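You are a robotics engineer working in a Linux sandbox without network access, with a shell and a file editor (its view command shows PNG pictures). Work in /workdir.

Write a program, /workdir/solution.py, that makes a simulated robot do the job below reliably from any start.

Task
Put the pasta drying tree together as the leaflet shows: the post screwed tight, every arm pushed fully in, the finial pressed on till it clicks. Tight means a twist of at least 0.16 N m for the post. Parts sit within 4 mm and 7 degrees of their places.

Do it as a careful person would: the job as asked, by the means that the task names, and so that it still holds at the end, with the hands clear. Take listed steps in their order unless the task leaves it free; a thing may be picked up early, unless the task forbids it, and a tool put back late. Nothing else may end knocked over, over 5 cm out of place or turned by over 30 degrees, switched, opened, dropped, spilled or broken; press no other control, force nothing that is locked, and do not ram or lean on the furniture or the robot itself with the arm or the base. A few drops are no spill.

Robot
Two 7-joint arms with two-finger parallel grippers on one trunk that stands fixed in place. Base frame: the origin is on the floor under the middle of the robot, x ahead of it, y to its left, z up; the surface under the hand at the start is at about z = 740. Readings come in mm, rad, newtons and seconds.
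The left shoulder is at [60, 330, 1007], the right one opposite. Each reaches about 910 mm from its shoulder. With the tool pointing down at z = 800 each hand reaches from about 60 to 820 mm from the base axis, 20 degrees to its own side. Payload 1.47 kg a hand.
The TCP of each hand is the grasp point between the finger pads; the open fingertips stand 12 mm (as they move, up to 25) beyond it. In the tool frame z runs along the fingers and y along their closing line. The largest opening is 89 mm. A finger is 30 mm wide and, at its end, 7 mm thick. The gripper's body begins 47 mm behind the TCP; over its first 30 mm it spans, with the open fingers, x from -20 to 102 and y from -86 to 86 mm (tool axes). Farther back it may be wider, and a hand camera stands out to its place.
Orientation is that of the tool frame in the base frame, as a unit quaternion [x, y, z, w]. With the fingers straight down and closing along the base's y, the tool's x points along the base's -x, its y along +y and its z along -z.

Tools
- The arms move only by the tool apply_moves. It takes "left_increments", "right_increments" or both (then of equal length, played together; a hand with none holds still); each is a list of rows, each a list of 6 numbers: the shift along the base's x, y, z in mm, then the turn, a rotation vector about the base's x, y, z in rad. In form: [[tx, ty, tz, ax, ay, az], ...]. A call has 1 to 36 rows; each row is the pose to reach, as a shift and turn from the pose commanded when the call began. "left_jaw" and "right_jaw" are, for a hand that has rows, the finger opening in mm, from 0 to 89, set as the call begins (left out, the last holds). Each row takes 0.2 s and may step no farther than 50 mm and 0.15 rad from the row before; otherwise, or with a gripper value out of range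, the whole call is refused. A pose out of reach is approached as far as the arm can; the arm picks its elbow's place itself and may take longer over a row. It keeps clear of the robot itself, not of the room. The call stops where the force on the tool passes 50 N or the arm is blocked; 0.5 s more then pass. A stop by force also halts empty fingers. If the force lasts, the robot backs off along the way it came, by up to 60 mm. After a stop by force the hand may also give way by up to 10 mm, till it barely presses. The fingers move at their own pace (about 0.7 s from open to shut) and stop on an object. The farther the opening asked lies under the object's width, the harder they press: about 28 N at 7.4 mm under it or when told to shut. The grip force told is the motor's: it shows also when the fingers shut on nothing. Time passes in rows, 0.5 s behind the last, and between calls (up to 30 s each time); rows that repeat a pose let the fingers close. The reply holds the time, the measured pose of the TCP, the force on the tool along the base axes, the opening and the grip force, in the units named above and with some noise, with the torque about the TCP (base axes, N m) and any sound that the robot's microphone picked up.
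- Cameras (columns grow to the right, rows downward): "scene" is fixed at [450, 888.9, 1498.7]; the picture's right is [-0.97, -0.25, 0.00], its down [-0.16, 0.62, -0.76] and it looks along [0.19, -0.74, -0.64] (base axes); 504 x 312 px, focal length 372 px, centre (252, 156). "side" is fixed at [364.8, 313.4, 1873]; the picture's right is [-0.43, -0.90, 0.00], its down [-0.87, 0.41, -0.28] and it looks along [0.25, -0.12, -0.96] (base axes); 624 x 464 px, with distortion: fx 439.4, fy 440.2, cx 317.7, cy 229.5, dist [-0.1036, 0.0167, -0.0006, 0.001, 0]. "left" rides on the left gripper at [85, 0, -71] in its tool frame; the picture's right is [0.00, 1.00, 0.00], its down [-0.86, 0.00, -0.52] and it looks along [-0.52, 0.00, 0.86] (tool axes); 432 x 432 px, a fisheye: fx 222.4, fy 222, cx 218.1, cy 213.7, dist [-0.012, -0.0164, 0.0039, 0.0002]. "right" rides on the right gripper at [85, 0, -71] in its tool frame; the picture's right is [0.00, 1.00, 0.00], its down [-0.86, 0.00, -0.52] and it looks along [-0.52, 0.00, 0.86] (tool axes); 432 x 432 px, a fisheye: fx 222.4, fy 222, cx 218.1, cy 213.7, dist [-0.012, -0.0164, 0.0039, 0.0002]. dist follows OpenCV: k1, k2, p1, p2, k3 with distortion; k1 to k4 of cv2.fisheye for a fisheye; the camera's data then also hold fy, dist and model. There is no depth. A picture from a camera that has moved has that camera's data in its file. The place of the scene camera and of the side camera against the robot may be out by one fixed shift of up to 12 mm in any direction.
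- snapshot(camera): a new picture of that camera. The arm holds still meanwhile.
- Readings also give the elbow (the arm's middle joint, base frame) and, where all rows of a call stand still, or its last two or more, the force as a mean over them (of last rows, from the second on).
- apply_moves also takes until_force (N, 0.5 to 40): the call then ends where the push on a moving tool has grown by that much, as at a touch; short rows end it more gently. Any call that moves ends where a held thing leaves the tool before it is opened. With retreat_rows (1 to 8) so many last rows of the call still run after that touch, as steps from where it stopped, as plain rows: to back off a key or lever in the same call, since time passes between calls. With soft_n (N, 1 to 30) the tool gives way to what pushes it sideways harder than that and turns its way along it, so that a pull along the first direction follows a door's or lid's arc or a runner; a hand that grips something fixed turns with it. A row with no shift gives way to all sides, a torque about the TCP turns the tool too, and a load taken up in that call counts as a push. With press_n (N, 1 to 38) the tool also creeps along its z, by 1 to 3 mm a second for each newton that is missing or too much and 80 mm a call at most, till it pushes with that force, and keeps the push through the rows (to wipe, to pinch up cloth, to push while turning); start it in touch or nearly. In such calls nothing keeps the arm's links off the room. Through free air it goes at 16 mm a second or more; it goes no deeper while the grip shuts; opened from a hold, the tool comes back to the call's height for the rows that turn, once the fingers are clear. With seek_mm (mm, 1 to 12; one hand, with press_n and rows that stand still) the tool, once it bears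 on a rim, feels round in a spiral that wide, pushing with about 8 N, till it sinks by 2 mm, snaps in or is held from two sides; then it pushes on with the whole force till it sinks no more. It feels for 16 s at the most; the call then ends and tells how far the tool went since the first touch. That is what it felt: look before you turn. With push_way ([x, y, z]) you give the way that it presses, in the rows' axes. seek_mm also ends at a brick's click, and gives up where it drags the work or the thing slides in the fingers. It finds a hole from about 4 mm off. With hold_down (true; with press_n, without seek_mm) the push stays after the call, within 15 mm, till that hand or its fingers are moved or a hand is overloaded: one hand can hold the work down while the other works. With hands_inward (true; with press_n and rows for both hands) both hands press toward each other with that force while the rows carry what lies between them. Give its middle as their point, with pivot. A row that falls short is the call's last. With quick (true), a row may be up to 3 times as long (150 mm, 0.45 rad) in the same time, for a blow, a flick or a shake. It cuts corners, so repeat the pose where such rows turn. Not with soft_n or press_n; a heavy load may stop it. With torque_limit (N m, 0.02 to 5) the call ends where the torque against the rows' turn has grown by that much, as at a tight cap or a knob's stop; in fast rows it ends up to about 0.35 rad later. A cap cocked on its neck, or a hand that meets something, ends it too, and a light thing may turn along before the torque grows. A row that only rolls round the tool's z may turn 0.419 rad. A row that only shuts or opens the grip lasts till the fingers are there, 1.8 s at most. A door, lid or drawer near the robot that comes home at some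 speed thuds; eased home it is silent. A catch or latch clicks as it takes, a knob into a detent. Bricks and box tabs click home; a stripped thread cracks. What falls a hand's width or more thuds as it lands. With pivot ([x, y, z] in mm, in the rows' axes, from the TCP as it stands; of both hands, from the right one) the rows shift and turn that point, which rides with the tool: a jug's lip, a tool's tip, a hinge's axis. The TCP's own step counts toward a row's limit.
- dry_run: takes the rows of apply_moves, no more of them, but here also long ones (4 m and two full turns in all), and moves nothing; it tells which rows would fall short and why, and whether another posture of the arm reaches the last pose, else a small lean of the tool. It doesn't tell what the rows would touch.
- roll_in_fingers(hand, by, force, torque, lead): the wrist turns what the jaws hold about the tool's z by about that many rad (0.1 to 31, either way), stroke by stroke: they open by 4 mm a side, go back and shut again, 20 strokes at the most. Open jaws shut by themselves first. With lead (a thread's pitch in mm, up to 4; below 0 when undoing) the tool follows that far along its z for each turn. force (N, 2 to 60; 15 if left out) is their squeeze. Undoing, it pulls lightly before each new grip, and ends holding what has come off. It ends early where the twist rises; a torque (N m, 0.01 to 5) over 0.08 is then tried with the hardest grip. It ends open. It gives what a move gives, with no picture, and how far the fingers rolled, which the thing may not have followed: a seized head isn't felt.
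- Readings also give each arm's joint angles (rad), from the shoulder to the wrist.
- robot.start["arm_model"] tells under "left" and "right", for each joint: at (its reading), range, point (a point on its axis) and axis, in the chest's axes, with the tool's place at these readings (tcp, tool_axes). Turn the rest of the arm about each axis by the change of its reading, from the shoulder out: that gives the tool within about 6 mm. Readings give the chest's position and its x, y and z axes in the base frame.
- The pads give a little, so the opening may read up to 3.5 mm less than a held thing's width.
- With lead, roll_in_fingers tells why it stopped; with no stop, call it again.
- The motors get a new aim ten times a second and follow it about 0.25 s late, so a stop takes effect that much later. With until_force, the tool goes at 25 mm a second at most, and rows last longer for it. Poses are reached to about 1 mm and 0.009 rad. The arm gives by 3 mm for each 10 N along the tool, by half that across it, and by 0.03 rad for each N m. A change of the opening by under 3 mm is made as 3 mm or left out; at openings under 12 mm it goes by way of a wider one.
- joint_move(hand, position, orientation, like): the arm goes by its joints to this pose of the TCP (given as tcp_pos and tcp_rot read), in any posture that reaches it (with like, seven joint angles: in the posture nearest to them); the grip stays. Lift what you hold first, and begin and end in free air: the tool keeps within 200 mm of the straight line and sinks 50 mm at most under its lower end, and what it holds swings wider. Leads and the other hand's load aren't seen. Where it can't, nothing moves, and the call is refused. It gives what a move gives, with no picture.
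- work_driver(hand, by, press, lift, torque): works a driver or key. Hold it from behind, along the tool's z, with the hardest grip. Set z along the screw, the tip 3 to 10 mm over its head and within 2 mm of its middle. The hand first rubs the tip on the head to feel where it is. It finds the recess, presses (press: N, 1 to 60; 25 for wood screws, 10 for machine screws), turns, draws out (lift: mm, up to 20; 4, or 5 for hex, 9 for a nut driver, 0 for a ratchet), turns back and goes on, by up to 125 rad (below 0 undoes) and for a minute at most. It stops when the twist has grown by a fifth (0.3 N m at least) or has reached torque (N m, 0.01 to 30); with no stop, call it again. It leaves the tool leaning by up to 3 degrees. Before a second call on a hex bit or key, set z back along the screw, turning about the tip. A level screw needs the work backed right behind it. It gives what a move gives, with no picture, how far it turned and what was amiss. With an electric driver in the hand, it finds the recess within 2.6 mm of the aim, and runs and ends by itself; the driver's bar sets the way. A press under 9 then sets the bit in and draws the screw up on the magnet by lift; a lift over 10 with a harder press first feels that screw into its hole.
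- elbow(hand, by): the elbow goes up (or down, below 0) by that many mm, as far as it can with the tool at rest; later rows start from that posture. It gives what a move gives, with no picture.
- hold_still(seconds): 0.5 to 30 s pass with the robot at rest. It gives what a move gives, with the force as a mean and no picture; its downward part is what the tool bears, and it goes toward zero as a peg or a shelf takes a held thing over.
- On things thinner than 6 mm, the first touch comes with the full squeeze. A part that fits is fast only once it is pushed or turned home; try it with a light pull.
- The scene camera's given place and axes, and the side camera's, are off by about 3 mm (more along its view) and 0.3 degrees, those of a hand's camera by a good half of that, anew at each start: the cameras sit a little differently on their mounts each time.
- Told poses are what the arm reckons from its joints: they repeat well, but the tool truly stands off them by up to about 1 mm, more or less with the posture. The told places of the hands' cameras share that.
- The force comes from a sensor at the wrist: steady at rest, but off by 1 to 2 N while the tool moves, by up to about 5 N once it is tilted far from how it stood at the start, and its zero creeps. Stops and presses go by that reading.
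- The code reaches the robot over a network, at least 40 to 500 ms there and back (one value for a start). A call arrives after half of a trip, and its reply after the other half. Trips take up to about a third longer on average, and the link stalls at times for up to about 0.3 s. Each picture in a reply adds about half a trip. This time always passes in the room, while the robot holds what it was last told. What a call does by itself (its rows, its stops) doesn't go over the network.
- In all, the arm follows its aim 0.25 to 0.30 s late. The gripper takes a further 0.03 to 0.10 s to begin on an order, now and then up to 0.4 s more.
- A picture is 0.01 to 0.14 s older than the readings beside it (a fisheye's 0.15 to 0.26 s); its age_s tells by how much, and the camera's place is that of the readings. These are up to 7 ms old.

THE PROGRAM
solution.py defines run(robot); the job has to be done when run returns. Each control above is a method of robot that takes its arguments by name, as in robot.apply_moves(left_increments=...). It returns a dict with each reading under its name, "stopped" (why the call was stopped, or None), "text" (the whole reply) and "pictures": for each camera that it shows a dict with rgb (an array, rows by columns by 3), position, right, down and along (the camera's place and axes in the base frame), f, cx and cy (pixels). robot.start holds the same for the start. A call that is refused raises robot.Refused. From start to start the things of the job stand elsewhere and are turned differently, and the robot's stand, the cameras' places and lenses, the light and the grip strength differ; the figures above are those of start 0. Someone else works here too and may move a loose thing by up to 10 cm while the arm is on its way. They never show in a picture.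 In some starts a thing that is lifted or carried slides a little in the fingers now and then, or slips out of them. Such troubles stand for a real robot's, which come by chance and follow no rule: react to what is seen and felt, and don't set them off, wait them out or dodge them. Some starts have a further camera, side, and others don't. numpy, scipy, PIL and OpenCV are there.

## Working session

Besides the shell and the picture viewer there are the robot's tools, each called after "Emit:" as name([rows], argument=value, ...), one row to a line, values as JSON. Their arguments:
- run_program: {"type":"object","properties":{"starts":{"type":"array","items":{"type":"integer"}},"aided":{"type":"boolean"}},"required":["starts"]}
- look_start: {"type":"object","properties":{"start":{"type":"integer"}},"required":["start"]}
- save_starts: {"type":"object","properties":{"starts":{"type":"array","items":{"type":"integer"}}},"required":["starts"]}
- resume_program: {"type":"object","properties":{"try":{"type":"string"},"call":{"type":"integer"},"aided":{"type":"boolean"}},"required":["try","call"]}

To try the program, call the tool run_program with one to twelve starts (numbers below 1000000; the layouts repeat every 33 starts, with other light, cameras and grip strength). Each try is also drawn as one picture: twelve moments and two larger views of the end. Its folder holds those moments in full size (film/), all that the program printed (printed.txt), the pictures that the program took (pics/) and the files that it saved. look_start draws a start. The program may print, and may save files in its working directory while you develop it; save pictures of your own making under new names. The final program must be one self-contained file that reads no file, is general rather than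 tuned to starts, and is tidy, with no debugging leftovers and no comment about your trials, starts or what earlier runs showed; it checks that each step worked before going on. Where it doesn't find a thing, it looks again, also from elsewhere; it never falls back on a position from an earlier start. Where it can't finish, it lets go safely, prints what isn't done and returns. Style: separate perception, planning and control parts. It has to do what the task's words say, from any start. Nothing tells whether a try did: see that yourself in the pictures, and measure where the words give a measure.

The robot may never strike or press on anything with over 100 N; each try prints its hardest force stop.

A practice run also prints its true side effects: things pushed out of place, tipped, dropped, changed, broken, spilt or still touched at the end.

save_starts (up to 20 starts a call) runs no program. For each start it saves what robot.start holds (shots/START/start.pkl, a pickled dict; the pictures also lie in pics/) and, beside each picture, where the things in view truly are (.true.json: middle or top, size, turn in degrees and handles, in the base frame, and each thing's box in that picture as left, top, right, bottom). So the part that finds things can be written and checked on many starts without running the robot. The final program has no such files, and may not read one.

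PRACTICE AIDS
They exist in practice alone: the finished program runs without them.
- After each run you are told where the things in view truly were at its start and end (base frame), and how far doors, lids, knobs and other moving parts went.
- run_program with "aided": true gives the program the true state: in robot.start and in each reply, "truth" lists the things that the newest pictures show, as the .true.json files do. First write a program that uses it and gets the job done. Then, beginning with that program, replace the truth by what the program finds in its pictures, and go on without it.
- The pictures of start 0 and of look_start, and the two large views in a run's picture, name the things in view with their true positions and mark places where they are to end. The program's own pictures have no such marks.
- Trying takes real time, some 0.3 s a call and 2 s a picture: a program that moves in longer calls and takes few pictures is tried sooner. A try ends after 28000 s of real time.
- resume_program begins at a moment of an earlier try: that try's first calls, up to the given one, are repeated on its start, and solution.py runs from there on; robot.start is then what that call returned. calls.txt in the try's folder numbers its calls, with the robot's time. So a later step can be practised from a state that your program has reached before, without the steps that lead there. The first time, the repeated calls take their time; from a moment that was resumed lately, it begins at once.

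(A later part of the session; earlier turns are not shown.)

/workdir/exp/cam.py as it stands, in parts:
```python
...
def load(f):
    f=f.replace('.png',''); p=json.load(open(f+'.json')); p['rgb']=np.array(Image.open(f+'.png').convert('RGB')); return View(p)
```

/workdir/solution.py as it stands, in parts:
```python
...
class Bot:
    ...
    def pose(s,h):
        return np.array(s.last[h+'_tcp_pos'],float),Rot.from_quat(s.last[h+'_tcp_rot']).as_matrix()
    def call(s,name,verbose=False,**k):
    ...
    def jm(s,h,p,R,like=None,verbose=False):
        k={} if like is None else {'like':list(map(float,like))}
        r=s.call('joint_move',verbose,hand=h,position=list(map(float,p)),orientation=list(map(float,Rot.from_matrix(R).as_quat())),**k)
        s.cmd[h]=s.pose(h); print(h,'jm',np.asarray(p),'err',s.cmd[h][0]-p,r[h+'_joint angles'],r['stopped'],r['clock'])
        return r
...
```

View /workdir/v/m.png

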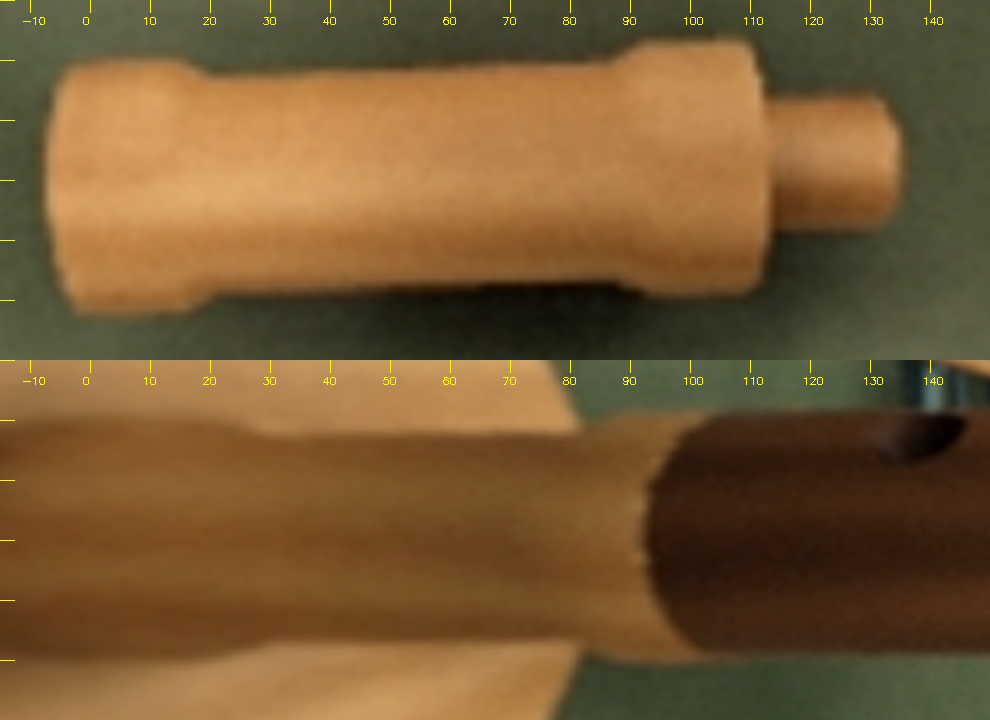

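View /workdir/v/m2.png

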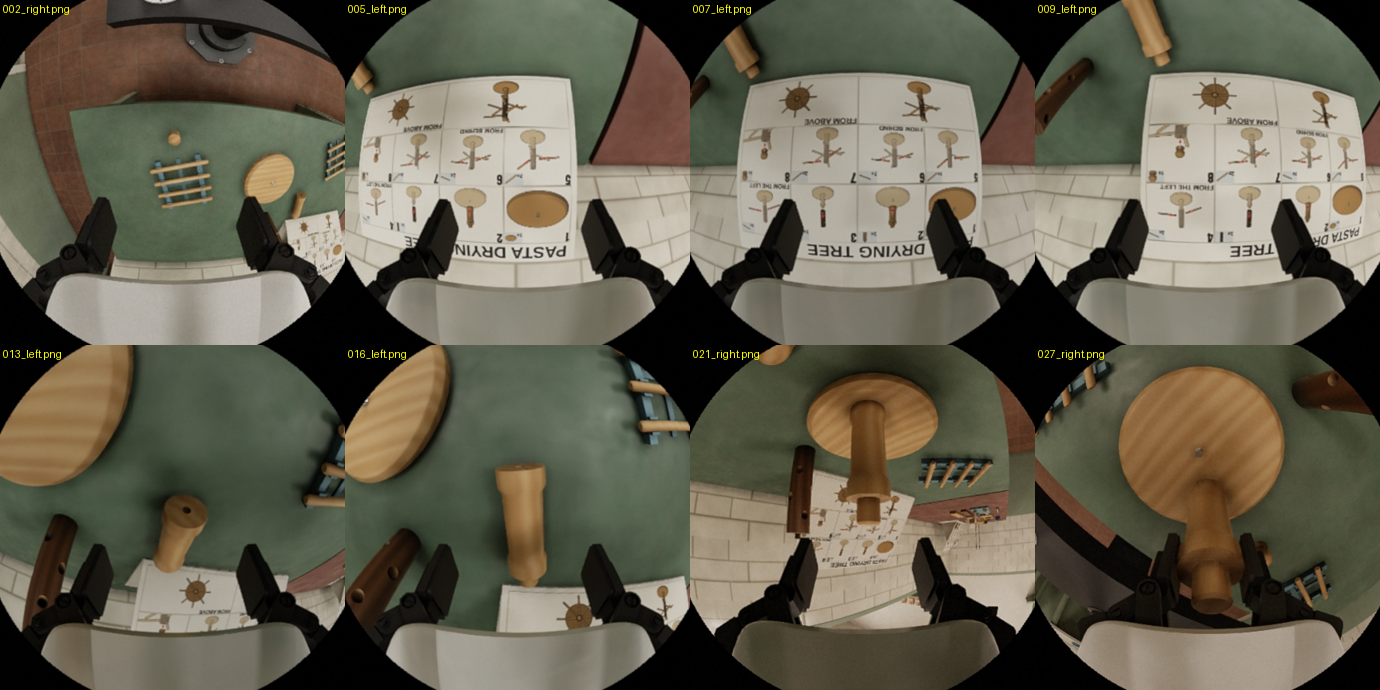

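```bash
cd /workdir
cat > src/a_model.py <<'E'
"""Assemble a wooden pasta drying tree with a two-armed robot.

The program has five parts: the model of the kit and the gripper, perception,
planning, control, and the job itself. Lengths are in mm, angles in rad, and
places in the robot's base frame unless a name says otherwise.
"""
import heapq
import itertools
from dataclasses import dataclass

import cv2
import numpy as np
from scipy.spatial.distance import cdist
from scipy.spatial.transform import Rotation

# =============================================================================
# Model: geometry helpers, the kit and the gripper
# =============================================================================

X, Y, UP = np.eye(3)
SIDES = ("left", "right")


def unit(vector):
    vector = np.asarray(vector, float)
    return vector / (np.linalg.norm(vector, axis=-1, keepdims=True) + 1e-12)


def length(vector):
    return np.linalg.norm(vector, axis=-1)


def wrap(angle):
    return (angle + np.pi) % (2 * np.pi) - np.pi


def ramp(value, low, high):
    return np.clip((value - low) / (high - low), 0.0, 1.0)


def level(heading):
    """The horizontal unit vector with this heading."""
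    return np.stack([np.cos(heading), np.sin(heading), np.zeros_like(heading)], -1)


def heading_of(vector):
    return np.arctan2(vector[..., 1], vector[..., 0])


def at_height(point, z):
    return np.array([point[0], point[1], z])


def turn(vector):
    return Rotation.from_rotvec(vector).as_matrix()


def turn_vector(rotation):
    return Rotation.from_matrix(rotation).as_rotvec()


def turn_onto(start, goal):
    """The shortest rotation that takes one direction to another."""
    normal = np.cross(start, goal)
    return turn(unit(normal) * np.arctan2(length(normal), start @ goal))


def frame(z, y):
    """The rotation with this z axis and a y axis as near to y as may be."""
    x = unit(np.cross(y, z))
    return np.stack([x, np.cross(unit(z), x), unit(z)], -1)


def pointing(heading, tilt):
    """A hand that leans from straight down toward its camera's heading (or away, below 0)."""
    return frame(level(heading) * np.sin(tilt) - UP * np.cos(tilt), level(heading - np.pi / 2))


@dataclass(frozen=True, eq=False)
class Pose:
    """Where a turned part is: the middle of its foot and the direction of its axis."""
    foot: np.ndarray
    axis: np.ndarray

    def point(self, along):
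        return self.foot + np.multiply.outer(along, self.axis)

    def moved(self, rotation, shift):
        return Pose(rotation @ self.foot + shift, rotation @ self.axis)

    def seen_from(self, rotation, origin):
        return Pose(rotation.T @ (self.foot - origin), rotation.T @ self.axis)

    @property
    def upright(self):
        return self.axis[2] > 0.9


class Shape:
    """A turned part, made of convex pieces that are each a list of (height, radius)."""

    def __init__(self, name, colour, *pieces):
        self.name, self.colour = name, colour
        self.pieces = [np.array(piece, float) for piece in pieces]
        self.length, self.radius = np.vstack(self.pieces).max(0)

    def radius_at(self, along):
        return np.max([np.interp(along, *piece.T, left=0, right=0) for piece in self.pieces], 0)

    def clouds(self, pose):
        """For each piece, points whose convex hull it is."""
        angles = np.linspace(0, 2 * np.pi, 96 if self.radius > 50 else 48, endpoint=False)
        ring = level(angles) @ turn_onto(UP if pose.axis[2] > 0 else -UP, pose.axis).T
        return [np.vstack([pose.point(along) + radius * ring for along, radius in piece])
                for piece in self.pieces]


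TABLE = 740.0
BASE = Shape("base", "pale", [(4, 95), (21, 95), (26, 89)])
POST = Shape("post", "pale", [(0, 21), (16, 21), (22, 18)], [(22, 18), (88, 18)],
             [(88, 18), (94, 21), (110, 21)], [(110, 11), (131, 11), (134, 8)])
HEAD = Shape("head", "dark", [(0, 21), (162, 21)], [(162, 5), (172, 5)])
FINIAL = Shape("finial", "pale", [(0, 13), (5, 13)],
               [(20 - 16 * np.cos(a), 16 * np.sin(a)) for a in np.linspace(0.5, np.pi, 11)])
DOWEL = Shape("arm", "pale", [(0, 4.5), (1.5, 6), (158.5, 6), (160, 4.5)])

BASE_TOP = TABLE + 26
STUD_TOP = BASE_TOP + 12
SHOULDER = BASE_TOP + 110            # of the screwed-in post; the head stands on it
HEAD_TOP = SHOULDER + 162
THREAD_PITCH, THREAD_TURNS = 1.25, 4
HOLE_HEIGHTS = 35.0 + 15.7 * np.arange(8)           # over the head's foot
HOLE_ANGLES = np.radians(135.0) * np.arange(8)      # from the lowest hole
HOLE_RADIUS, HOLE_DEPTH = 6.5, 30.0
ARM_START = HEAD.radius - HOLE_DEPTH                # inner end of a fitted arm, from the axis
REST_HEIGHT = TABLE + 20                            # of an arm's axis on its rest
LEAFLET_WIDTH, LEAFLET_HEIGHT, LEAFLET_LEAN = 420.0, 265.0, 134.0

FINGER_WIDTH, FINGER_THICKNESS = 30.0, 7.0
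CAMERA_IN_TOOL = np.array([85.0, 0.0, -71.0])


def fingertip(opening):
    """How far the fingertips stand beyond the TCP; they swing on links as they shut."""
    return np.sqrt(55.0 ** 2 - (opening / 2 - 9) ** 2) - 30.0


def finger_balls(opening):
    """Balls (x, y, z, radius) in the tool frame that cover the fingers and their links."""
    y, z = opening / 2, fingertip(opening)
    one = [(x, y + 3.5, z - 3.5, 3.5) for x in (-12, -4, 4, 12)]
    one += [(x, y + 6, z - back, 6) for x in (-9.5, 0, 9.5) for back in (13, 23, 33)]
    one += [(0, y + 14, z - 46, 14), (0, y + 26, z - 61, 16), (0, y / 2 + 36, z / 2 - 76, 18)]
    return np.vstack([one, np.multiply(one, (1, -1, 1, 1))])


BODY_BALLS = np.array([(0, y, -67, 21) for y in (-30, 0, 30)]
                      + [(0, -18, -108, 40), (0, 18, -108, 40), (0, 0, -150, 45)], float)
CAMERA_BALLS = np.array([(86, 0, -78, 22), (86, 0, -105, 20), (80, 0, -135, 20), (55, 0, -150, 20)], float)


def hand_balls(opening):
    return np.vstack([finger_balls(opening), BODY_BALLS, CAMERA_BALLS])


def part_balls(shape, pose):
    along = np.linspace(shape.radius, shape.length - shape.radius, int(shape.length / shape.radius / 1.5) + 1)
    return np.column_stack([pose.point(along), np.full(len(along), 1.2 * shape.radius)])


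def place_balls(balls, rotation, position):
    """Balls of the tool frame in the base frame; the poses may be stacked."""
    centres = balls[:, :3] @ np.swapaxes(rotation, -1, -2) + position[..., None, :]
    return np.concatenate([centres, np.broadcast_to(balls[:, 3:], centres.shape[:-1] + (1,))], -1)


E
cat > src/b_perception.py <<'E'
# =============================================================================
# Perception
# =============================================================================

class View:
    """One picture: its projection, its colour classes, and what is hidden in it."""

    def __init__(self, picture, mount_error=0.0):
        left, _, right = np.linalg.svd(np.array([picture[key] for key in ("right", "down", "along")], float))
        self.axes = left @ right
        self.position = np.array(picture["position"], float) + mount_error
        self.focal = np.array([picture["f"], picture.get("fy", picture["f"])])
        self.centre = np.array([picture["cx"], picture["cy"]])
        self.fisheye = picture.get("model") == "fisheye"
        self.dist = np.array(picture.get("dist", np.zeros(5)), float)
        rgb = picture["rgb"].astype(np.float32) + 2
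        self.clear = np.ones(rgb.shape[:2], np.float32)
        if self.fisheye:
            rows, columns = np.indices(self.clear.shape)
            self.clear[np.hypot(columns - self.centre[0], rows - self.centre[1]) > 1.1 * self.focal[0]] = 0
        self.maps = self.colour_maps(rgb)

    @staticmethod
    def colour_maps(rgb):
        """Colour measures relative to the table, which is the greenest large thing in view."""
        smooth = cv2.GaussianBlur(rgb, (0, 0), 0.7)
        tint = np.log(smooth[..., ::2] / smooth[..., 1:2])
        lit = (smooth[..., 1] > 35) & (smooth.max(-1) < 250)
        tints, greens = tint[lit][::5], smooth[lit][::5, 1]
        like = tints.sum(1) <= np.percentile(tints.sum(1), 15)
        for _ in range(4):
            table = np.median(tints[like], 0)
            distance = length(tints - table)
            like = distance <= max(0.08, distance.min())
        table_green = np.median(greens[like])
        red, blue = np.moveaxis(tint - table, -1, 0)
        light = np.log(smooth[..., 1] / table_green)
        warm = red - blue
        dark = ramp(warm, 0.4, 0.6) * ramp(light, -0.3, -0.6) * ramp(red, 0.25, 0.4)
        ground = ramp(warm, 0.28, 0.14) * ramp(red, 0.13, 0.07)
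        maps = {
            "pale": ramp(warm, 0.14, 0.28) * ramp(red, 0.07, 0.15) * ramp(light, -1.3, -0.9) * (1 - dark),
            "dark": dark,
            "around pale": ground,
            "around dark": 1 - dark,
            "table": ground * ramp(blue, 0.16, 0.09),
            "white": ramp(light, 0.15, 0.35) * ramp(warm, 0.2, 0.1) * ramp(red, 0.02, 0.08),
            "warmth": (rgb[..., 0] - rgb[..., 2] * np.exp(table[0] - table[1])) / table_green,
            "gloom": -rgb.mean(-1) / table_green,
            "shade": -np.log(rgb.mean(-1) + 4),
        }
        return {name: image.astype(np.float32) for name, image in maps.items()}

    def project(self, points):
        x, y, z = np.moveaxis((points - self.position) @ self.axes.T, -1, 0)
        k = self.dist
        if self.fisheye:
            off = np.hypot(x, y) + 1e-9
            angle = np.minimum(np.arctan2(off, z), 1.5)
            a2 = angle * angle
            scale = angle * (1 + a2 * (k[0] + a2 * (k[1] + a2 * (k[2] + a2 * k[3])))) / off
            x, y = x * scale, y * scale
        else:
            x, y = x / np.maximum(z, 1), y / np.maximum(z, 1)
            r2 = np.minimum(x * x + y * y, 1.5)
            scale = 1 + r2 * (k[0] + r2 * (k[1] + r2 * k[4]))
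            x, y = (x * scale + 2 * k[2] * x * y + k[3] * (r2 + 2 * x * x),
                    y * scale + 2 * k[3] * x * y + k[2] * (r2 + 2 * y * y))
        return np.stack([x, y], -1) * self.focal + self.centre

    def read(self, name, pixels):
        """A colour measure at these pixels, and whether each of them is in sight."""
        flat = pixels.reshape(-1, 2).astype(np.float32)
        grid = np.resize(flat, (len(flat) // 1024 + 1, 1024, 2))
        value, clear = (cv2.remap(image, grid, None, cv2.INTER_LINEAR).ravel()[:len(flat)]
                        for image in (self.maps[name], self.clear))
        return value.reshape(pixels.shape[:-1]), clear.reshape(pixels.shape[:-1]) > 0.99

    def pixel_size(self, points):
        return length(points - self.position) / self.focal[0]

    def hide_balls(self, balls):
        distances = length(balls[:, :3] - self.position)
        ahead = (balls[:, :3] - self.position) @ self.axes[2] > 0
        for ball, distance in zip(balls[ahead], distances[ahead]):
            if distance > ball[3]:
                radius = self.focal[0] * np.arcsin(ball[3] / distance) + 2
                cv2.circle(self.clear, tuple(int(v) for v in self.project(ball[:3])), int(radius), 0, -1)

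    def hide(self, clouds):
        for cloud in clouds:
            loop = np.round(self.project(self.outline(cloud))).astype(np.int32)
            cv2.fillPoly(self.clear, [loop], 0)
            cv2.polylines(self.clear, [loop], True, 0, 3)

    def outline(self, cloud):
        """Points on the contour of a convex piece, in order and about three pixels apart."""
        rays = unit(cloud - self.position)
        middle = unit(rays.mean(0))
        local = rays @ frame(middle, self.axes[1])
        flat = local[:, :2] / np.maximum(local[:, 2:], 0.05)
        hull = cv2.convexHull(flat.astype(np.float32), returnPoints=False)[:, 0]
        hull = np.append(hull, hull[0])
        run = np.append(0, np.cumsum(length(np.diff(rays[hull], axis=0)))) * self.focal[0]
        stops = np.linspace(0, run[-1], max(24, int(run[-1] / 3)), endpoint=False)
        return np.column_stack([np.interp(stops, run, column) for column in cloud[hull].T])

    def normals(self, loop):
        """The pixels of a closed contour and its outward normals in the picture."""
        pixels = self.project(loop)
        along = unit(np.roll(pixels, -1, 0) - np.roll(pixels, 1, 0))
        normals = along[:, ::-1] * (1, -1)
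        return pixels, normals * np.sign(np.sum(normals * (pixels - pixels.mean(0))))

    def contour(self, clouds):
        """Points and normals of the common contour of several convex pieces."""
        loops = [self.outline(cloud) for cloud in clouds]
        polygons = [self.project(loop).astype(np.float32) for loop in loops]
        points, normals = [], []
        for index, loop in enumerate(loops):
            pixels, outward = self.normals(loop)
            free = [all(cv2.pointPolygonTest(polygon, tuple(pixel), False) < 0
                        for other, polygon in enumerate(polygons) if other != index)
                    for pixel in pixels + 1.5 * outward]
            points.append(loop[free])
            normals.append(outward[free])
        return np.vstack(points), np.vstack(normals)

    def edges(self, name, points, normals, reach, least):
        """How far along each normal a measure drops; whether it does; whether that is in sight."""
        steps = np.arange(-reach - 2.5, reach + 2.6, 0.5)
        pixels = self.project(points)
        along = normals[:, None, ::-1] * (1, -1)
        line = pixels[:, None] + steps[:, None] * normals[:, None]
        value, clear = self.read(name, np.stack([line - along, line, line + along]))
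        value, clear = value.mean(0), clear.all(0)
        drop = value[:, 3:-7] - value[:, 7:-3]
        usable = clear[:, :-10] & clear[:, 5:-5] & clear[:, 10:]
        best = np.argmax(drop * usable * np.exp(-0.5 * (steps[5:-5] / reach) ** 2), 1)
        rows = np.arange(len(points))
        window = best[:, None] + np.arange(11)
        slope = np.maximum(-np.diff(value[rows[:, None], window]), 0) ** 2 + 1e-12
        offsets = (slope * (steps[window[:, 1:]] - 0.25)).sum(1) / slope.sum(1)
        in_sight = usable[:, usable.shape[1] // 2]
        return offsets, in_sight & usable[rows, best] & (drop[rows, best] > least), in_sight


def freedom(shifts=(), turns=()):
    """The ways in which a fit may move a thing: vectors as long as the spread expected."""
    return np.array([np.append(v, np.zeros(3)) for v in shifts] + [np.append(np.zeros(3), v) for v in turns])


def align(views, contour, pivot, ways, measure="warmth", least=0.06, reaches=(7, 4, 2.5, 2.5)):
    """Move a contour onto the edges in the views.

    contour(view, rotation, shift) gives its points and normals after a rigid move.
    Returns the move, the share of the contour in sight that lies on edges, and their count.
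    """
    amounts = np.zeros(len(ways))

    def move():
        step = amounts @ ways
        rotation = turn(step[3:])
        return rotation, pivot + step[:3] - rotation @ pivot

    for reach in reaches:
        slopes, errors, in_sight = [], [], 0
        for view in views:
            points, normals = contour(view, *move())
            offsets, found, seen = view.edges(measure, points, normals, reach, least)
            in_sight += seen.sum()
            points, normals = points[found], normals[found]
            drift = ways[:, None, :3] + np.cross(ways[:, None, 3:], points - pivot)
            flow = (view.project(points + 1e-3 * drift) - view.project(points)) / 1e-3
            slopes.append((flow * normals).sum(-1).T)
            errors.append(offsets[found])
        slopes, errors = np.vstack(slopes), np.concatenate(errors)
        step = np.zeros(len(ways))
        for scale in np.geomspace(reach, max(0.5, reach / 6), 8):
            weights = 2 / (1 + ((errors - slopes @ step) / scale) ** 2) ** 2
            step = np.linalg.solve(slopes.T * weights @ slopes + np.eye(len(ways)),
                                   slopes.T * weights @ errors - amounts)
        amounts += step
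    agreeing = int((np.abs(errors - slopes @ step) < 1.2).sum())
    return *move(), agreeing / max(in_sight, 1), agreeing


def fit_part(views, shape, pose, ways, pivot=None, reaches=(7, 4, 2.5, 2.5)):
    """A part's pose refined on its outline, and the share of the outline that bears it out."""
    pivot = pose.point(shape.length / 2) if pivot is None else pivot
    rotation, shift, share, count = align(
        views, lambda view, *move: view.contour(shape.clouds(pose.moved(*move))), pivot, ways, reaches=reaches)
    return pose.moved(rotation, shift), share if count >= 10 else 0.0


def fit_resting(views, shape, pose):
    """Refine a part that keeps its height and its slope."""
    return fit_part(views, shape, pose, freedom([10 * X, 10 * Y], [] if pose.upright else [0.15 * UP]))


def find_mount_error(pictures):
    """How far a hand's camera sits from its told place, in the tool frame, from the fingers' outline.

    pictures: (picture, tool rotation, tool position, opening) of an empty, wide open hand.
    """
    views, clouds = [], {}
    for picture, rotation, position, opening in pictures:
        view = View(picture)
        view.position, view.axes = rotation.T @ (view.position - position), view.axes @ rotation
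        tip, inner = fingertip(opening), opening / 2
        corners = np.array(list(itertools.product((-FINGER_WIDTH / 2, FINGER_WIDTH / 2),
                                                  (inner, inner + FINGER_THICKNESS), (tip - 30, tip))))
        views.append(view)
        clouds[view] = [corners, corners * (1, -1, 1)]

    def contour(view, _, shift):
        points, normals = view.contour([cloud + shift for cloud in clouds[view]])
        keep = points[:, 2] - shift[2] > np.where(points[:, 0] - shift[0] < 0, -8, 6)
        return points[keep], normals[keep]

    _, shift, share, _ = align(views, contour, np.zeros(3), freedom(3 * np.eye(3)), "gloom", 0.1,
                               reaches=(12, 8, 4, 2.5, 2.5))
    return -shift, share


def match(views, shape, middles, axes):
    """How well the colours bear out a part at each of many poses: 1 at best."""
    slender = shape.length > 3 * shape.radius
    half = shape.length / 2
    stations = np.linspace(-half + 5, half - 5, 8) if slender else np.zeros(1)
    angles = np.linspace(0, np.pi, 5 if slender else 9)[1:-1]
    total, weight, most = 0.0, 1e-6, 0.0
    for view in views:
        sight = unit(middles - view.position)
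        across = unit(np.cross(axes, sight))
        ahead, cap = np.cross(sight, across), np.cross(axes, across)
        cap *= np.sign((cap * ahead).sum(-1, keepdims=True))
        rim, outward, depth = [], [], []
        for station, side in itertools.product(stations, (-1, 1)):
            radius = shape.radius_at(half + station)
            rim.append(middles + station * axes + side * radius * across)
            outward.append(side * across)
            depth.append(min(radius, 9))
        for angle, end in itertools.product(angles, (-1, 1)):
            radius = shape.radius_at(half + end * (half - 5))
            rim.append(middles + end * (half - 2) * axes
                       + radius * (np.cos(angle) * across + end * np.sin(angle) * cap))
            outward.append(np.cos(angle) * across + end * np.sin(angle) * ahead)
            depth.append(min(radius, 9))
        rim, outward = np.array(rim), np.array(outward)
        gap = 4 + 1.5 * view.pixel_size(middles)[:, None]
        inner, inner_seen = view.read(shape.colour, view.project(rim - np.array(depth)[:, None, None] * outward))
        outer, outer_seen = view.read("around " + shape.colour, view.project(rim + gap * outward))
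        score = ((inner * inner_seen).sum(0) / (inner_seen.sum(0) + 0.3)
                 * (outer * outer_seen).sum(0) / (outer_seen.sum(0) + 0.3))
        seen = (inner_seen & outer_seen).mean(0)
        total, weight, most = total + score * seen ** 2, weight + seen ** 2, np.maximum(most, seen)
    return total / weight * ramp(most, 0.2, 0.55)


def search(views, shape, spots, height, lying, count=1):
    """The best poses, with their scores, of a part whose middle is at this height over one of the spots."""
    middles = np.column_stack([spots, np.full(len(spots), height)])
    coloured = np.zeros(len(middles), bool)
    for view in views:
        value, seen = view.read(shape.colour, view.project(middles))
        coloured |= seen & (value > 0.5)
    headings = np.radians(np.arange(0, 180 if shape is DOWEL else 360, 6.0)) if lying else np.zeros(1)
    middles = middles[coloured]

    def scores(points, turns):
        return match(views, shape, points, level(turns) if lying else np.tile(UP, (len(points), 1)))

    found = []
    if len(middles):
        rough = np.array([scores(middles, np.full(len(middles), heading)) for heading in headings])
        best, best_heading = rough.max(0), headings[rough.argmax(0)]
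        nudges = np.array(list(itertools.product((-3, -1.5, 0, 1.5, 3), (-3, -1.5, 0, 1.5, 3), (0,),
                                                 (-0.06, -0.03, 0, 0.03, 0.06) if lying else (0,))))
        while len(found) < count + 2 and best.max() > 0.15:
            index = best.argmax()
            points, turns = middles[index] + nudges[:, :3], best_heading[index] + nudges[:, 3]
            fine = scores(points, turns)
            pick = np.argmax(fine - 0.002 * length(nudges))
            axis = level(turns[pick]) if lying else UP
            found.append((float(fine[pick]), Pose(points[pick] - shape.length / 2 * axis, axis)))
            offsets = middles - points[pick]
            along = np.clip(offsets @ axis, -shape.length / 2, shape.length / 2)
            best[length(offsets - along[:, None] * axis) < shape.radius + 8] = 0
    return sorted(found, key=lambda item: -item[0])[:count]


def grid(x_range, y_range, step):
    return np.stack(np.meshgrid(np.arange(*x_range, step), np.arange(*y_range, step), indexing="ij"), -1)


E
cat > dev/common.py <<'E'
import os,sys,json,pickle,glob,time
import numpy as np
from PIL import Image
np.set_printoptions(precision=2,suppress=True,linewidth=200)
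import types
S=types.ModuleType('S'); sys.modules['S']=S
for f in sorted(glob.glob('/workdir/src/[a-e]_*.py')): exec(compile(open(f).read(),f,'exec'),S.__dict__)
globals().update({k:v for k,v in S.__dict__.items() if not k.startswith('__')})
def start(s): return pickle.load(open(f'/workdir/shots/{s}/start.pkl','rb'))
def things(s):
    T={}
    for f in sorted(glob.glob(f'/workdir/shots/{s}/pics/*.true.json')):
        for t in json.load(open(f))['things']: T[(t['name'],tuple(t['centre']))]=t
    return list(T.values())
def tool(d,h): return Rotation.from_quat(d[h+'_tcp_rot']).as_matrix(),np.array(d[h+'_tcp_pos'],float)
def pic(f):
    f=f.replace('.png',''); p=json.load(open(f+'.json')); p['rgb']=np.array(Image.open(f+'.png').convert('RGB')); return p
E
cat > dev/t_mount.py <<'E'
from common import *
E=[]
for s in range(33):
    d=start(s)
    for h in SIDES:
        R,p=tool(d,h); e,sh=find_mount_error([(d['pictures'][h],R,p,d[h+'_gripper_width'])]); E.append([*e,sh])
E=np.array(E); print(E.T); print(E.mean(0),E.std(0))
ims=[]
for s,h in((0,'left'),(27,'right'),(30,'left')):
    d=start(s); R,p=tool(d,h); e,sh=find_mount_error([(d['pictures'][h],R,p,88.7)]); v=View(d['pictures'][h],R@e)
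    im=cv2.resize(np.clip(d['pictures'][h]['rgb']*1.8,0,255).astype(np.uint8),None,fx=4,fy=4,interpolation=cv2.INTER_CUBIC)
    tip=fingertip(88.7); c=np.array(list(itertools.product((-15,15),(44.35,51.35),(tip-30,tip))))
    P,N=v.contour([c@R.T+p,(c*(1,-1,1))@R.T+p])
    for u in v.project(P): cv2.circle(im,tuple(((u+.5)*4-.5).round().astype(int).tolist()),1,(255,0,0),-1)
    ims.append(im[230*4:320*4,70*4:370*4])
Image.fromarray(np.vstack(ims)).save('v/m.png')
E
python dev/t_mount.py
```

```text
[[-0.61 -0.57 -1.83 -3.15  1.7  -1.47 -2.97  0.44 -3.05 -0.39  0.31 -1.8  -1.58 -0.88 -1.42  2.09 -1.59 -0.98  1.63 -0.7   2.35 -0.33 -0.25 -3.87 -2.27 -0.53 -2.9  -1.09  1.52  0.6  -1.61  1.03
  -0.74  0.86 -1.58 -2.82 -1.77 -2.8   0.98 -1.52 -1.13  0.13  0.8  -0.77  0.37 -2.55  0.53 -0.64  1.27 -1.52 -1.1   1.02 -0.54 -2.82 -1.8   1.9  -0.55  2.64 -1.    0.37  2.44 -0.92  0.78 -2.89
   0.36 -1.12]
 [-0.88 -1.8  -0.78 -0.21  1.01 -0.28  1.98  1.54  0.35 -0.89  1.27 -0.83 -1.41  0.91 -0.33  0.33  1.17  2.75 -1.3  -0.43  0.05 -0.03 -1.4   0.09 -0.86 -1.26  2.37 -0.82  0.62 -0.83  0.54  0.96
  -0.43  1.55 -2.62 -0.97 -0.54 -0.58  2.25  1.58  2.38  2.38 -0.25  0.39  1.57 -0.65  1.1   0.19  1.11  1.07  1.    1.26 -1.73  0.99  1.16  2.02  0.6  -1.18  1.97 -1.76 -0.92  0.62 -0.73 -0.01
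  -1.11 -1.35]
 [ 2.52 -1.16  1.9   2.18  1.67  1.05  0.63 -0.3   4.02 -1.74  4.91  0.73  0.32  1.15  3.47 -2.27  2.46  2.75 -1.57  1.18  0.11  0.26 -0.56  5.49  1.91  3.97  2.01  1.04 -1.57  1.03  0.61  0.09
  -1.59 -0.08  1.05  3.25  0.15  3.78 -1.33  1.66  0.21  1.62  1.08  1.98  0.79  0.44  2.62  1.32 -2.34  1.95  1.14  1.62  2.08  5.34  1.5   0.17  0.45 -1.45  0.01 -0.94 -1.3   1.2  -1.48  1.11
  -1.6   1.69]
 [ 0.97  0.9   0.94  0.94  0.93  0.97  0.97  0.93  0.9   0.95  0.94  0.97  0.97  0.93  0.95  0.88  0.85  0.95  0.92  0.97  0.93  0.93  0.92  0.94  0.95  0.97  0.94  0.97  0.93  0.95  0.97  0.97
   0.95  0.97  0.93  0.93  0.78  0.95  0.95  0.95  0.9   0.95  0.93  0.95  0.88  0.95  0.95  0.97  0.9   0.97  0.93  0.97  0.93  0.95  0.93  0.95  0.97  0.88  0.95  0.97  0.95  0.93  0.95  0.94
   0.92  0.97]]
[-0.61  0.18  0.98  0.94] [1.54 1.24 1.78 0.03]
```

View /workdir/v/m.png

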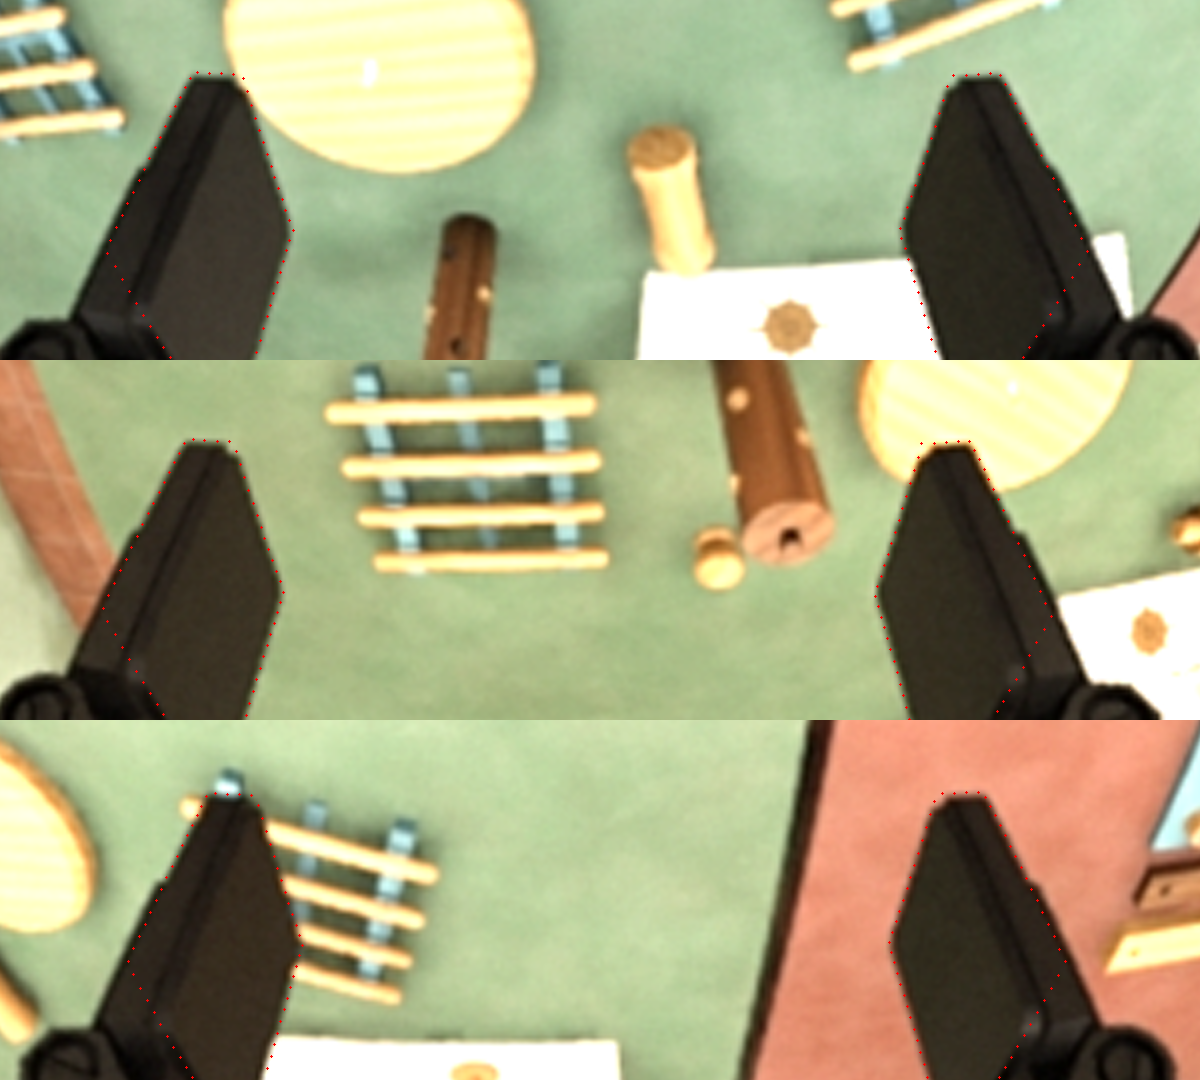

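```bash
cd /workdir; cat > dev/t_fit.py <<'E'
from common import *
NAMES={'round tree base':BASE,'post':POST,'drilled head':HEAD,'ball finial':FINIAL,'dowel arm':DOWEL}
def tpose(t):
    sh=NAMES[t['name']]; c=np.array(t['centre'],float)
    if t['tilt']<10 and sh is not DOWEL: return Pose(at_height(c,t['foot_top_z'][0]),UP)
    a=level(np.radians(t['yaw'])); return Pose(c-a*sh.length/2,a)
if __name__=='__main__':
  for half,corr in((0,0),(0,1),(0.5,1)):
    E={}
    for s in range(33):
        d=start(s)
        for h in SIDES:
            P=dict(d['pictures'][h]); P['cx']-=half; P['cy']-=half
            R,p=tool(d,h); e,sh=find_mount_error([(P,R,p,88.7+0.7)])
            v=View(P,R@e*corr); v.hide_balls(place_balls(np.vstack([finger_balls(88.7),BODY_BALLS]),R,p))
            for t in things(s):
                if t['name'] not in NAMES: continue
                shp=NAMES[t['name']]; q=tpose(t)
                if not v.read('pale',v.project(q.point(np.array([0,shp.length]))))[1].all(): continue
                f,share=fit_resting([v],shp,Pose(q.foot+[1,-1,0],q.axis))
                if share>0.5: E.setdefault(shp.name,[]).append([*(f.point(shp.length/2)-q.point(shp.length/2))[:2],np.degrees(wrap(heading_of(f.axis)-heading_of(q.axis))) if not q.upright else 0,share])
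    print(half,corr)
    for k,a in E.items(): a=np.array(a); print('  ',k,len(a),'mean',a.mean(0),'std',a.std(0),'max',np.abs(a).max(0))
E
time python dev/t_fit.py
```

```text
0 0
   base 62 mean [-1.54 -0.99  0.    0.91] std [1.97 2.19 0.   0.14] max [7.   5.75 0.   1.  ]
   head 45 mean [-0.89 -1.01  0.    0.88] std [2.68 2.09 0.   0.12] max [8.05 5.98 0.   1.  ]
   arm 417 mean [-1.29 -1.32 -0.01  0.99] std [1.98 2.35 0.45 0.04] max [6.1  8.07 1.69 1.  ]
   post 46 mean [-1.08 -1.33  3.48  0.96] std [ 2.08  2.26 10.75  0.1 ] max [ 6.78  6.32 27.78  1.  ]
   finial 60 mean [-2.02 -0.89  0.    0.85] std [1.98 2.62 0.   0.1 ] max [6.48 7.19 0.   1.  ]
0 1
   base 62 mean [-1.52 -0.92  0.    0.92] std [1.25 1.41 0.   0.11] max [6.11 4.86 0.   1.  ]
   head 44 mean [-1.57 -0.98  0.    0.89] std [4.94 2.04 0.   0.11] max [30.1  10.29  0.    1.  ]
   arm 420 mean [-1.36 -1.17 -0.01  0.99] std [1.39 1.39 0.45 0.04] max [4.59 5.69 1.69 1.  ]
   post 46 mean [-1.2  -1.13  2.91  0.96] std [ 1.34  1.3  11.32  0.1 ] max [ 4.99  4.94 27.66  1.  ]
   finial 60 mean [-2.01 -0.69  0.    0.85] std [1.41 1.85 0.   0.1 ] max [5.08 5.11 0.   1.  ]
0.5 1
   base 63 mean [-0.7  -0.09  0.    0.94] std [1.1  1.31 0.   0.1 ] max [3.69 4.55 0.   1.  ]
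   head 44 mean [-0.4  -0.15  0.    0.89] std [4.77 1.98 0.   0.11] max [28.17  8.9   0.    1.  ]
   arm 419 mean [-0.3  -0.09 -0.01  0.99] std [1.37 1.33 0.47 0.04] max [5.44 5.3  1.56 1.  ]
   post 46 mean [0.06 0.22 2.97 0.96] std [ 1.29  1.45 11.35  0.1 ] max [ 3.51  4.17 28.03  1.  ]
   finial 60 mean [-1.06  0.22  0.    0.86] std [1.42 1.86 0.   0.1 ] max [4.44 4.57 0.   1.  ]
real	0m20.898s
user	0m20.782s
sys	0m0.304s
```

```bash
cd /workdir; python - <<'E'
import re
s=open('src/b_perception.py').read()
s=s.replace('''np.array([picture["cx"], picture["cy"]])''','''np.array([picture["cx"], picture["cy"]]) - 0.5''')
s=s.replace("tip, inner = fingertip(opening), opening / 2","tip, inner = fingertip(opening), opening / 2 + 0.35")
open('src/b_perception.py','w').write(s)
E
cat >> dev/common.py <<'E'
NAMES={'round tree base':BASE,'post':POST,'drilled head':HEAD,'ball finial':FINIAL,'dowel arm':DOWEL}
def tpose(t):
    sh=NAMES[t['name']]; c=np.array(t['centre'],float)
    if t['tilt']<10 and sh is not DOWEL: return Pose(at_height(c,t['foot_top_z'][0]),UP)
    a=level(np.radians(t['yaw'])); return Pose(c-a*sh.length/2,a)
def overlay(rgb,v,items,size=120,sc=3,gain=1.3,at=None):
    im=cv2.resize(np.clip(rgb*gain,0,255).astype(np.uint8),None,fx=sc,fy=sc,interpolation=cv2.INTER_CUBIC)
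    for (shp,q,col) in items:
        P,N=v.contour(shp.clouds(q))
        for u in v.project(P): cv2.circle(im,tuple(((u+.5)*sc-.5).round().astype(int).tolist()),1,col,-1)
    if size is None: return im
    shp,q,_=items[0]; c=(v.project(q.point(shp.length/2) if at is None else at)*sc).astype(int); h=size*sc//2
    im=np.pad(im,((h,h),(h,h),(0,0))); c=np.clip(c,0,[im.shape[1]-2*h,im.shape[0]-2*h]); return im[c[1]:c[1]+2*h,c[0]:c[0]+2*h]
def sheet(ims,nc,out='/workdir/v/m.png'):
    h=max(i.shape[0] for i in ims); w=max(i.shape[1] for i in ims); M=np.zeros((h*((len(ims)+nc-1)//nc),w*nc,3),np.uint8)
    for k,i in enumerate(ims): M[k//nc*h:k//nc*h+i.shape[0],k%nc*w:k%nc*w+i.shape[1]]=i
    Image.fromarray(M).save(out)
def handview(d,h,P=None):
    P=P or d['pictures'][h]; R,p=tool(d,h); e,sh=find_mount_error([(P,R,p,88.7)])
    v=View(P,R@e); v.hide_balls(place_balls(np.vstack([finger_balls(88.7),BODY_BALLS]),R,p)); return v
E
cat > dev/t_fit.py <<'E'
from common import *
ims=[]
for s in range(33):
    d=start(s)
    for h in SIDES:
        v=handview(d,h)
        for t in things(s):
            if t['name'] not in NAMES: continue
            shp=NAMES[t['name']]; q=tpose(t)
            if not v.read('pale',v.project(q.point(np.array([0,shp.length]))))[1].all(): continue
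            f,share=fit_resting([v],shp,Pose(q.foot+[1,-1,0],q.axis))
            e=length(f.point(shp.length/2)-q.point(shp.length/2)); a=np.degrees(wrap(heading_of(f.axis)-heading_of(q.axis))) if not q.upright else 0
            if (e>6 or abs(a)>3):
                print(s,h,shp.name,round(e,1),round(a,1),round(share,2),t['yaw'],t['tilt']); ims.append(overlay(d['pictures'][h]['rgb'],v,[(shp,q,(0,255,255)),(shp,f,(255,0,0))],100,2))
sheet(ims[:21],7)
E
python dev/t_fit.py
```

```text
0 left head 7.0 0 0.85 27.0 0
0 left post 1.5 -10.3 1.0 23.0 90
0 right post 4.3 -9.2 0.98 23.0 90
1 left post 2.6 -8.4 0.7 93.0 90
1 right post 3.6 -8.2 0.64 93.0 90
2 left post 1.1 9.8 1.0 145.0 90
3 right post 1.8 4.5 1.0 42.0 90
4 left post 2.1 8.1 1.0 -127.0 90
4 right post 3.0 8.2 0.93 -127.0 90
5 left post 10.4 8.3 0.24 -96.0 90
5 right post 2.5 27.7 0.69 -96.0 90
6 left base 6.2 0 1.0 -22.0 0
7 left post 2.2 11.7 0.97 -168.0 90
7 right head 29.9 0 0.63 -111.0 0
7 right post 0.4 12.2 1.0 -168.0 90
8 left head 6.5 0 0.75 118.0 0
8 left post 1.7 -7.8 0.98 8.0 90
8 right post 1.4 -7.0 1.0 8.0 90
10 left post 2.1 23.9 0.99 -156.0 90
11 left post 0.7 7.5 1.0 178.0 90
13 left post 0.2 -5.1 0.99 72.0 90
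14 left post 1.4 14.5 1.0 -100.0 90
15 left post 1.1 3.8 1.0 -8.0 90
15 right post 1.7 4.1 1.0 -8.0 90
16 left post 16.8 -7.1 0.0 132.0 90
16 right post 22.0 -2.2 0.0 132.0 90
17 left post 4.6 -13.7 0.22 115.0 90
18 left post 0.9 -3.1 1.0 -176.0 90
19 left post 0.3 7.8 0.98 -16.0 90
19 right post 0.8 7.7 1.0 -16.0 90
20 left post 1.2 13.5 0.97 -155.0 90
20 right post 2.6 14.2 1.0 -155.0 90
21 left post 1.6 10.9 1.0 148.0 90
21 right post 1.4 11.1 0.98 148.0 90
22 left post 10.3 10.9 0.29 -140.0 90
22 right post 0.6 28.0 0.97 -140.0 90
24 left post 0.6 -9.9 1.0 21.0 90
24 right post 1.1 -9.4 1.0 21.0 90
25 left post 2.1 -13.0 0.99 135.0 90
25 right post 0.8 -13.3 0.98 135.0 90
26 right post 1.9 -8.1 0.97 88.0 90
27 left post 0.4 14.1 0.98 -115.0 90
27 right post 4.5 13.9 0.97 -115.0 90
28 left head 6.4 0 0.91 7.0 0
28 left post 1.5 22.0 1.0 -163.0 90
29 left post 2.0 7.7 0.97 -60.0 90
30 left post 2.1 -21.0 0.98 -146.0 90
31 left post 2.1 -11.4 1.0 121.0 90
32 left post 1.5 3.9 1.0 -9.0 90
32 right post 0.3 4.2 0.98 -9.0 90
```

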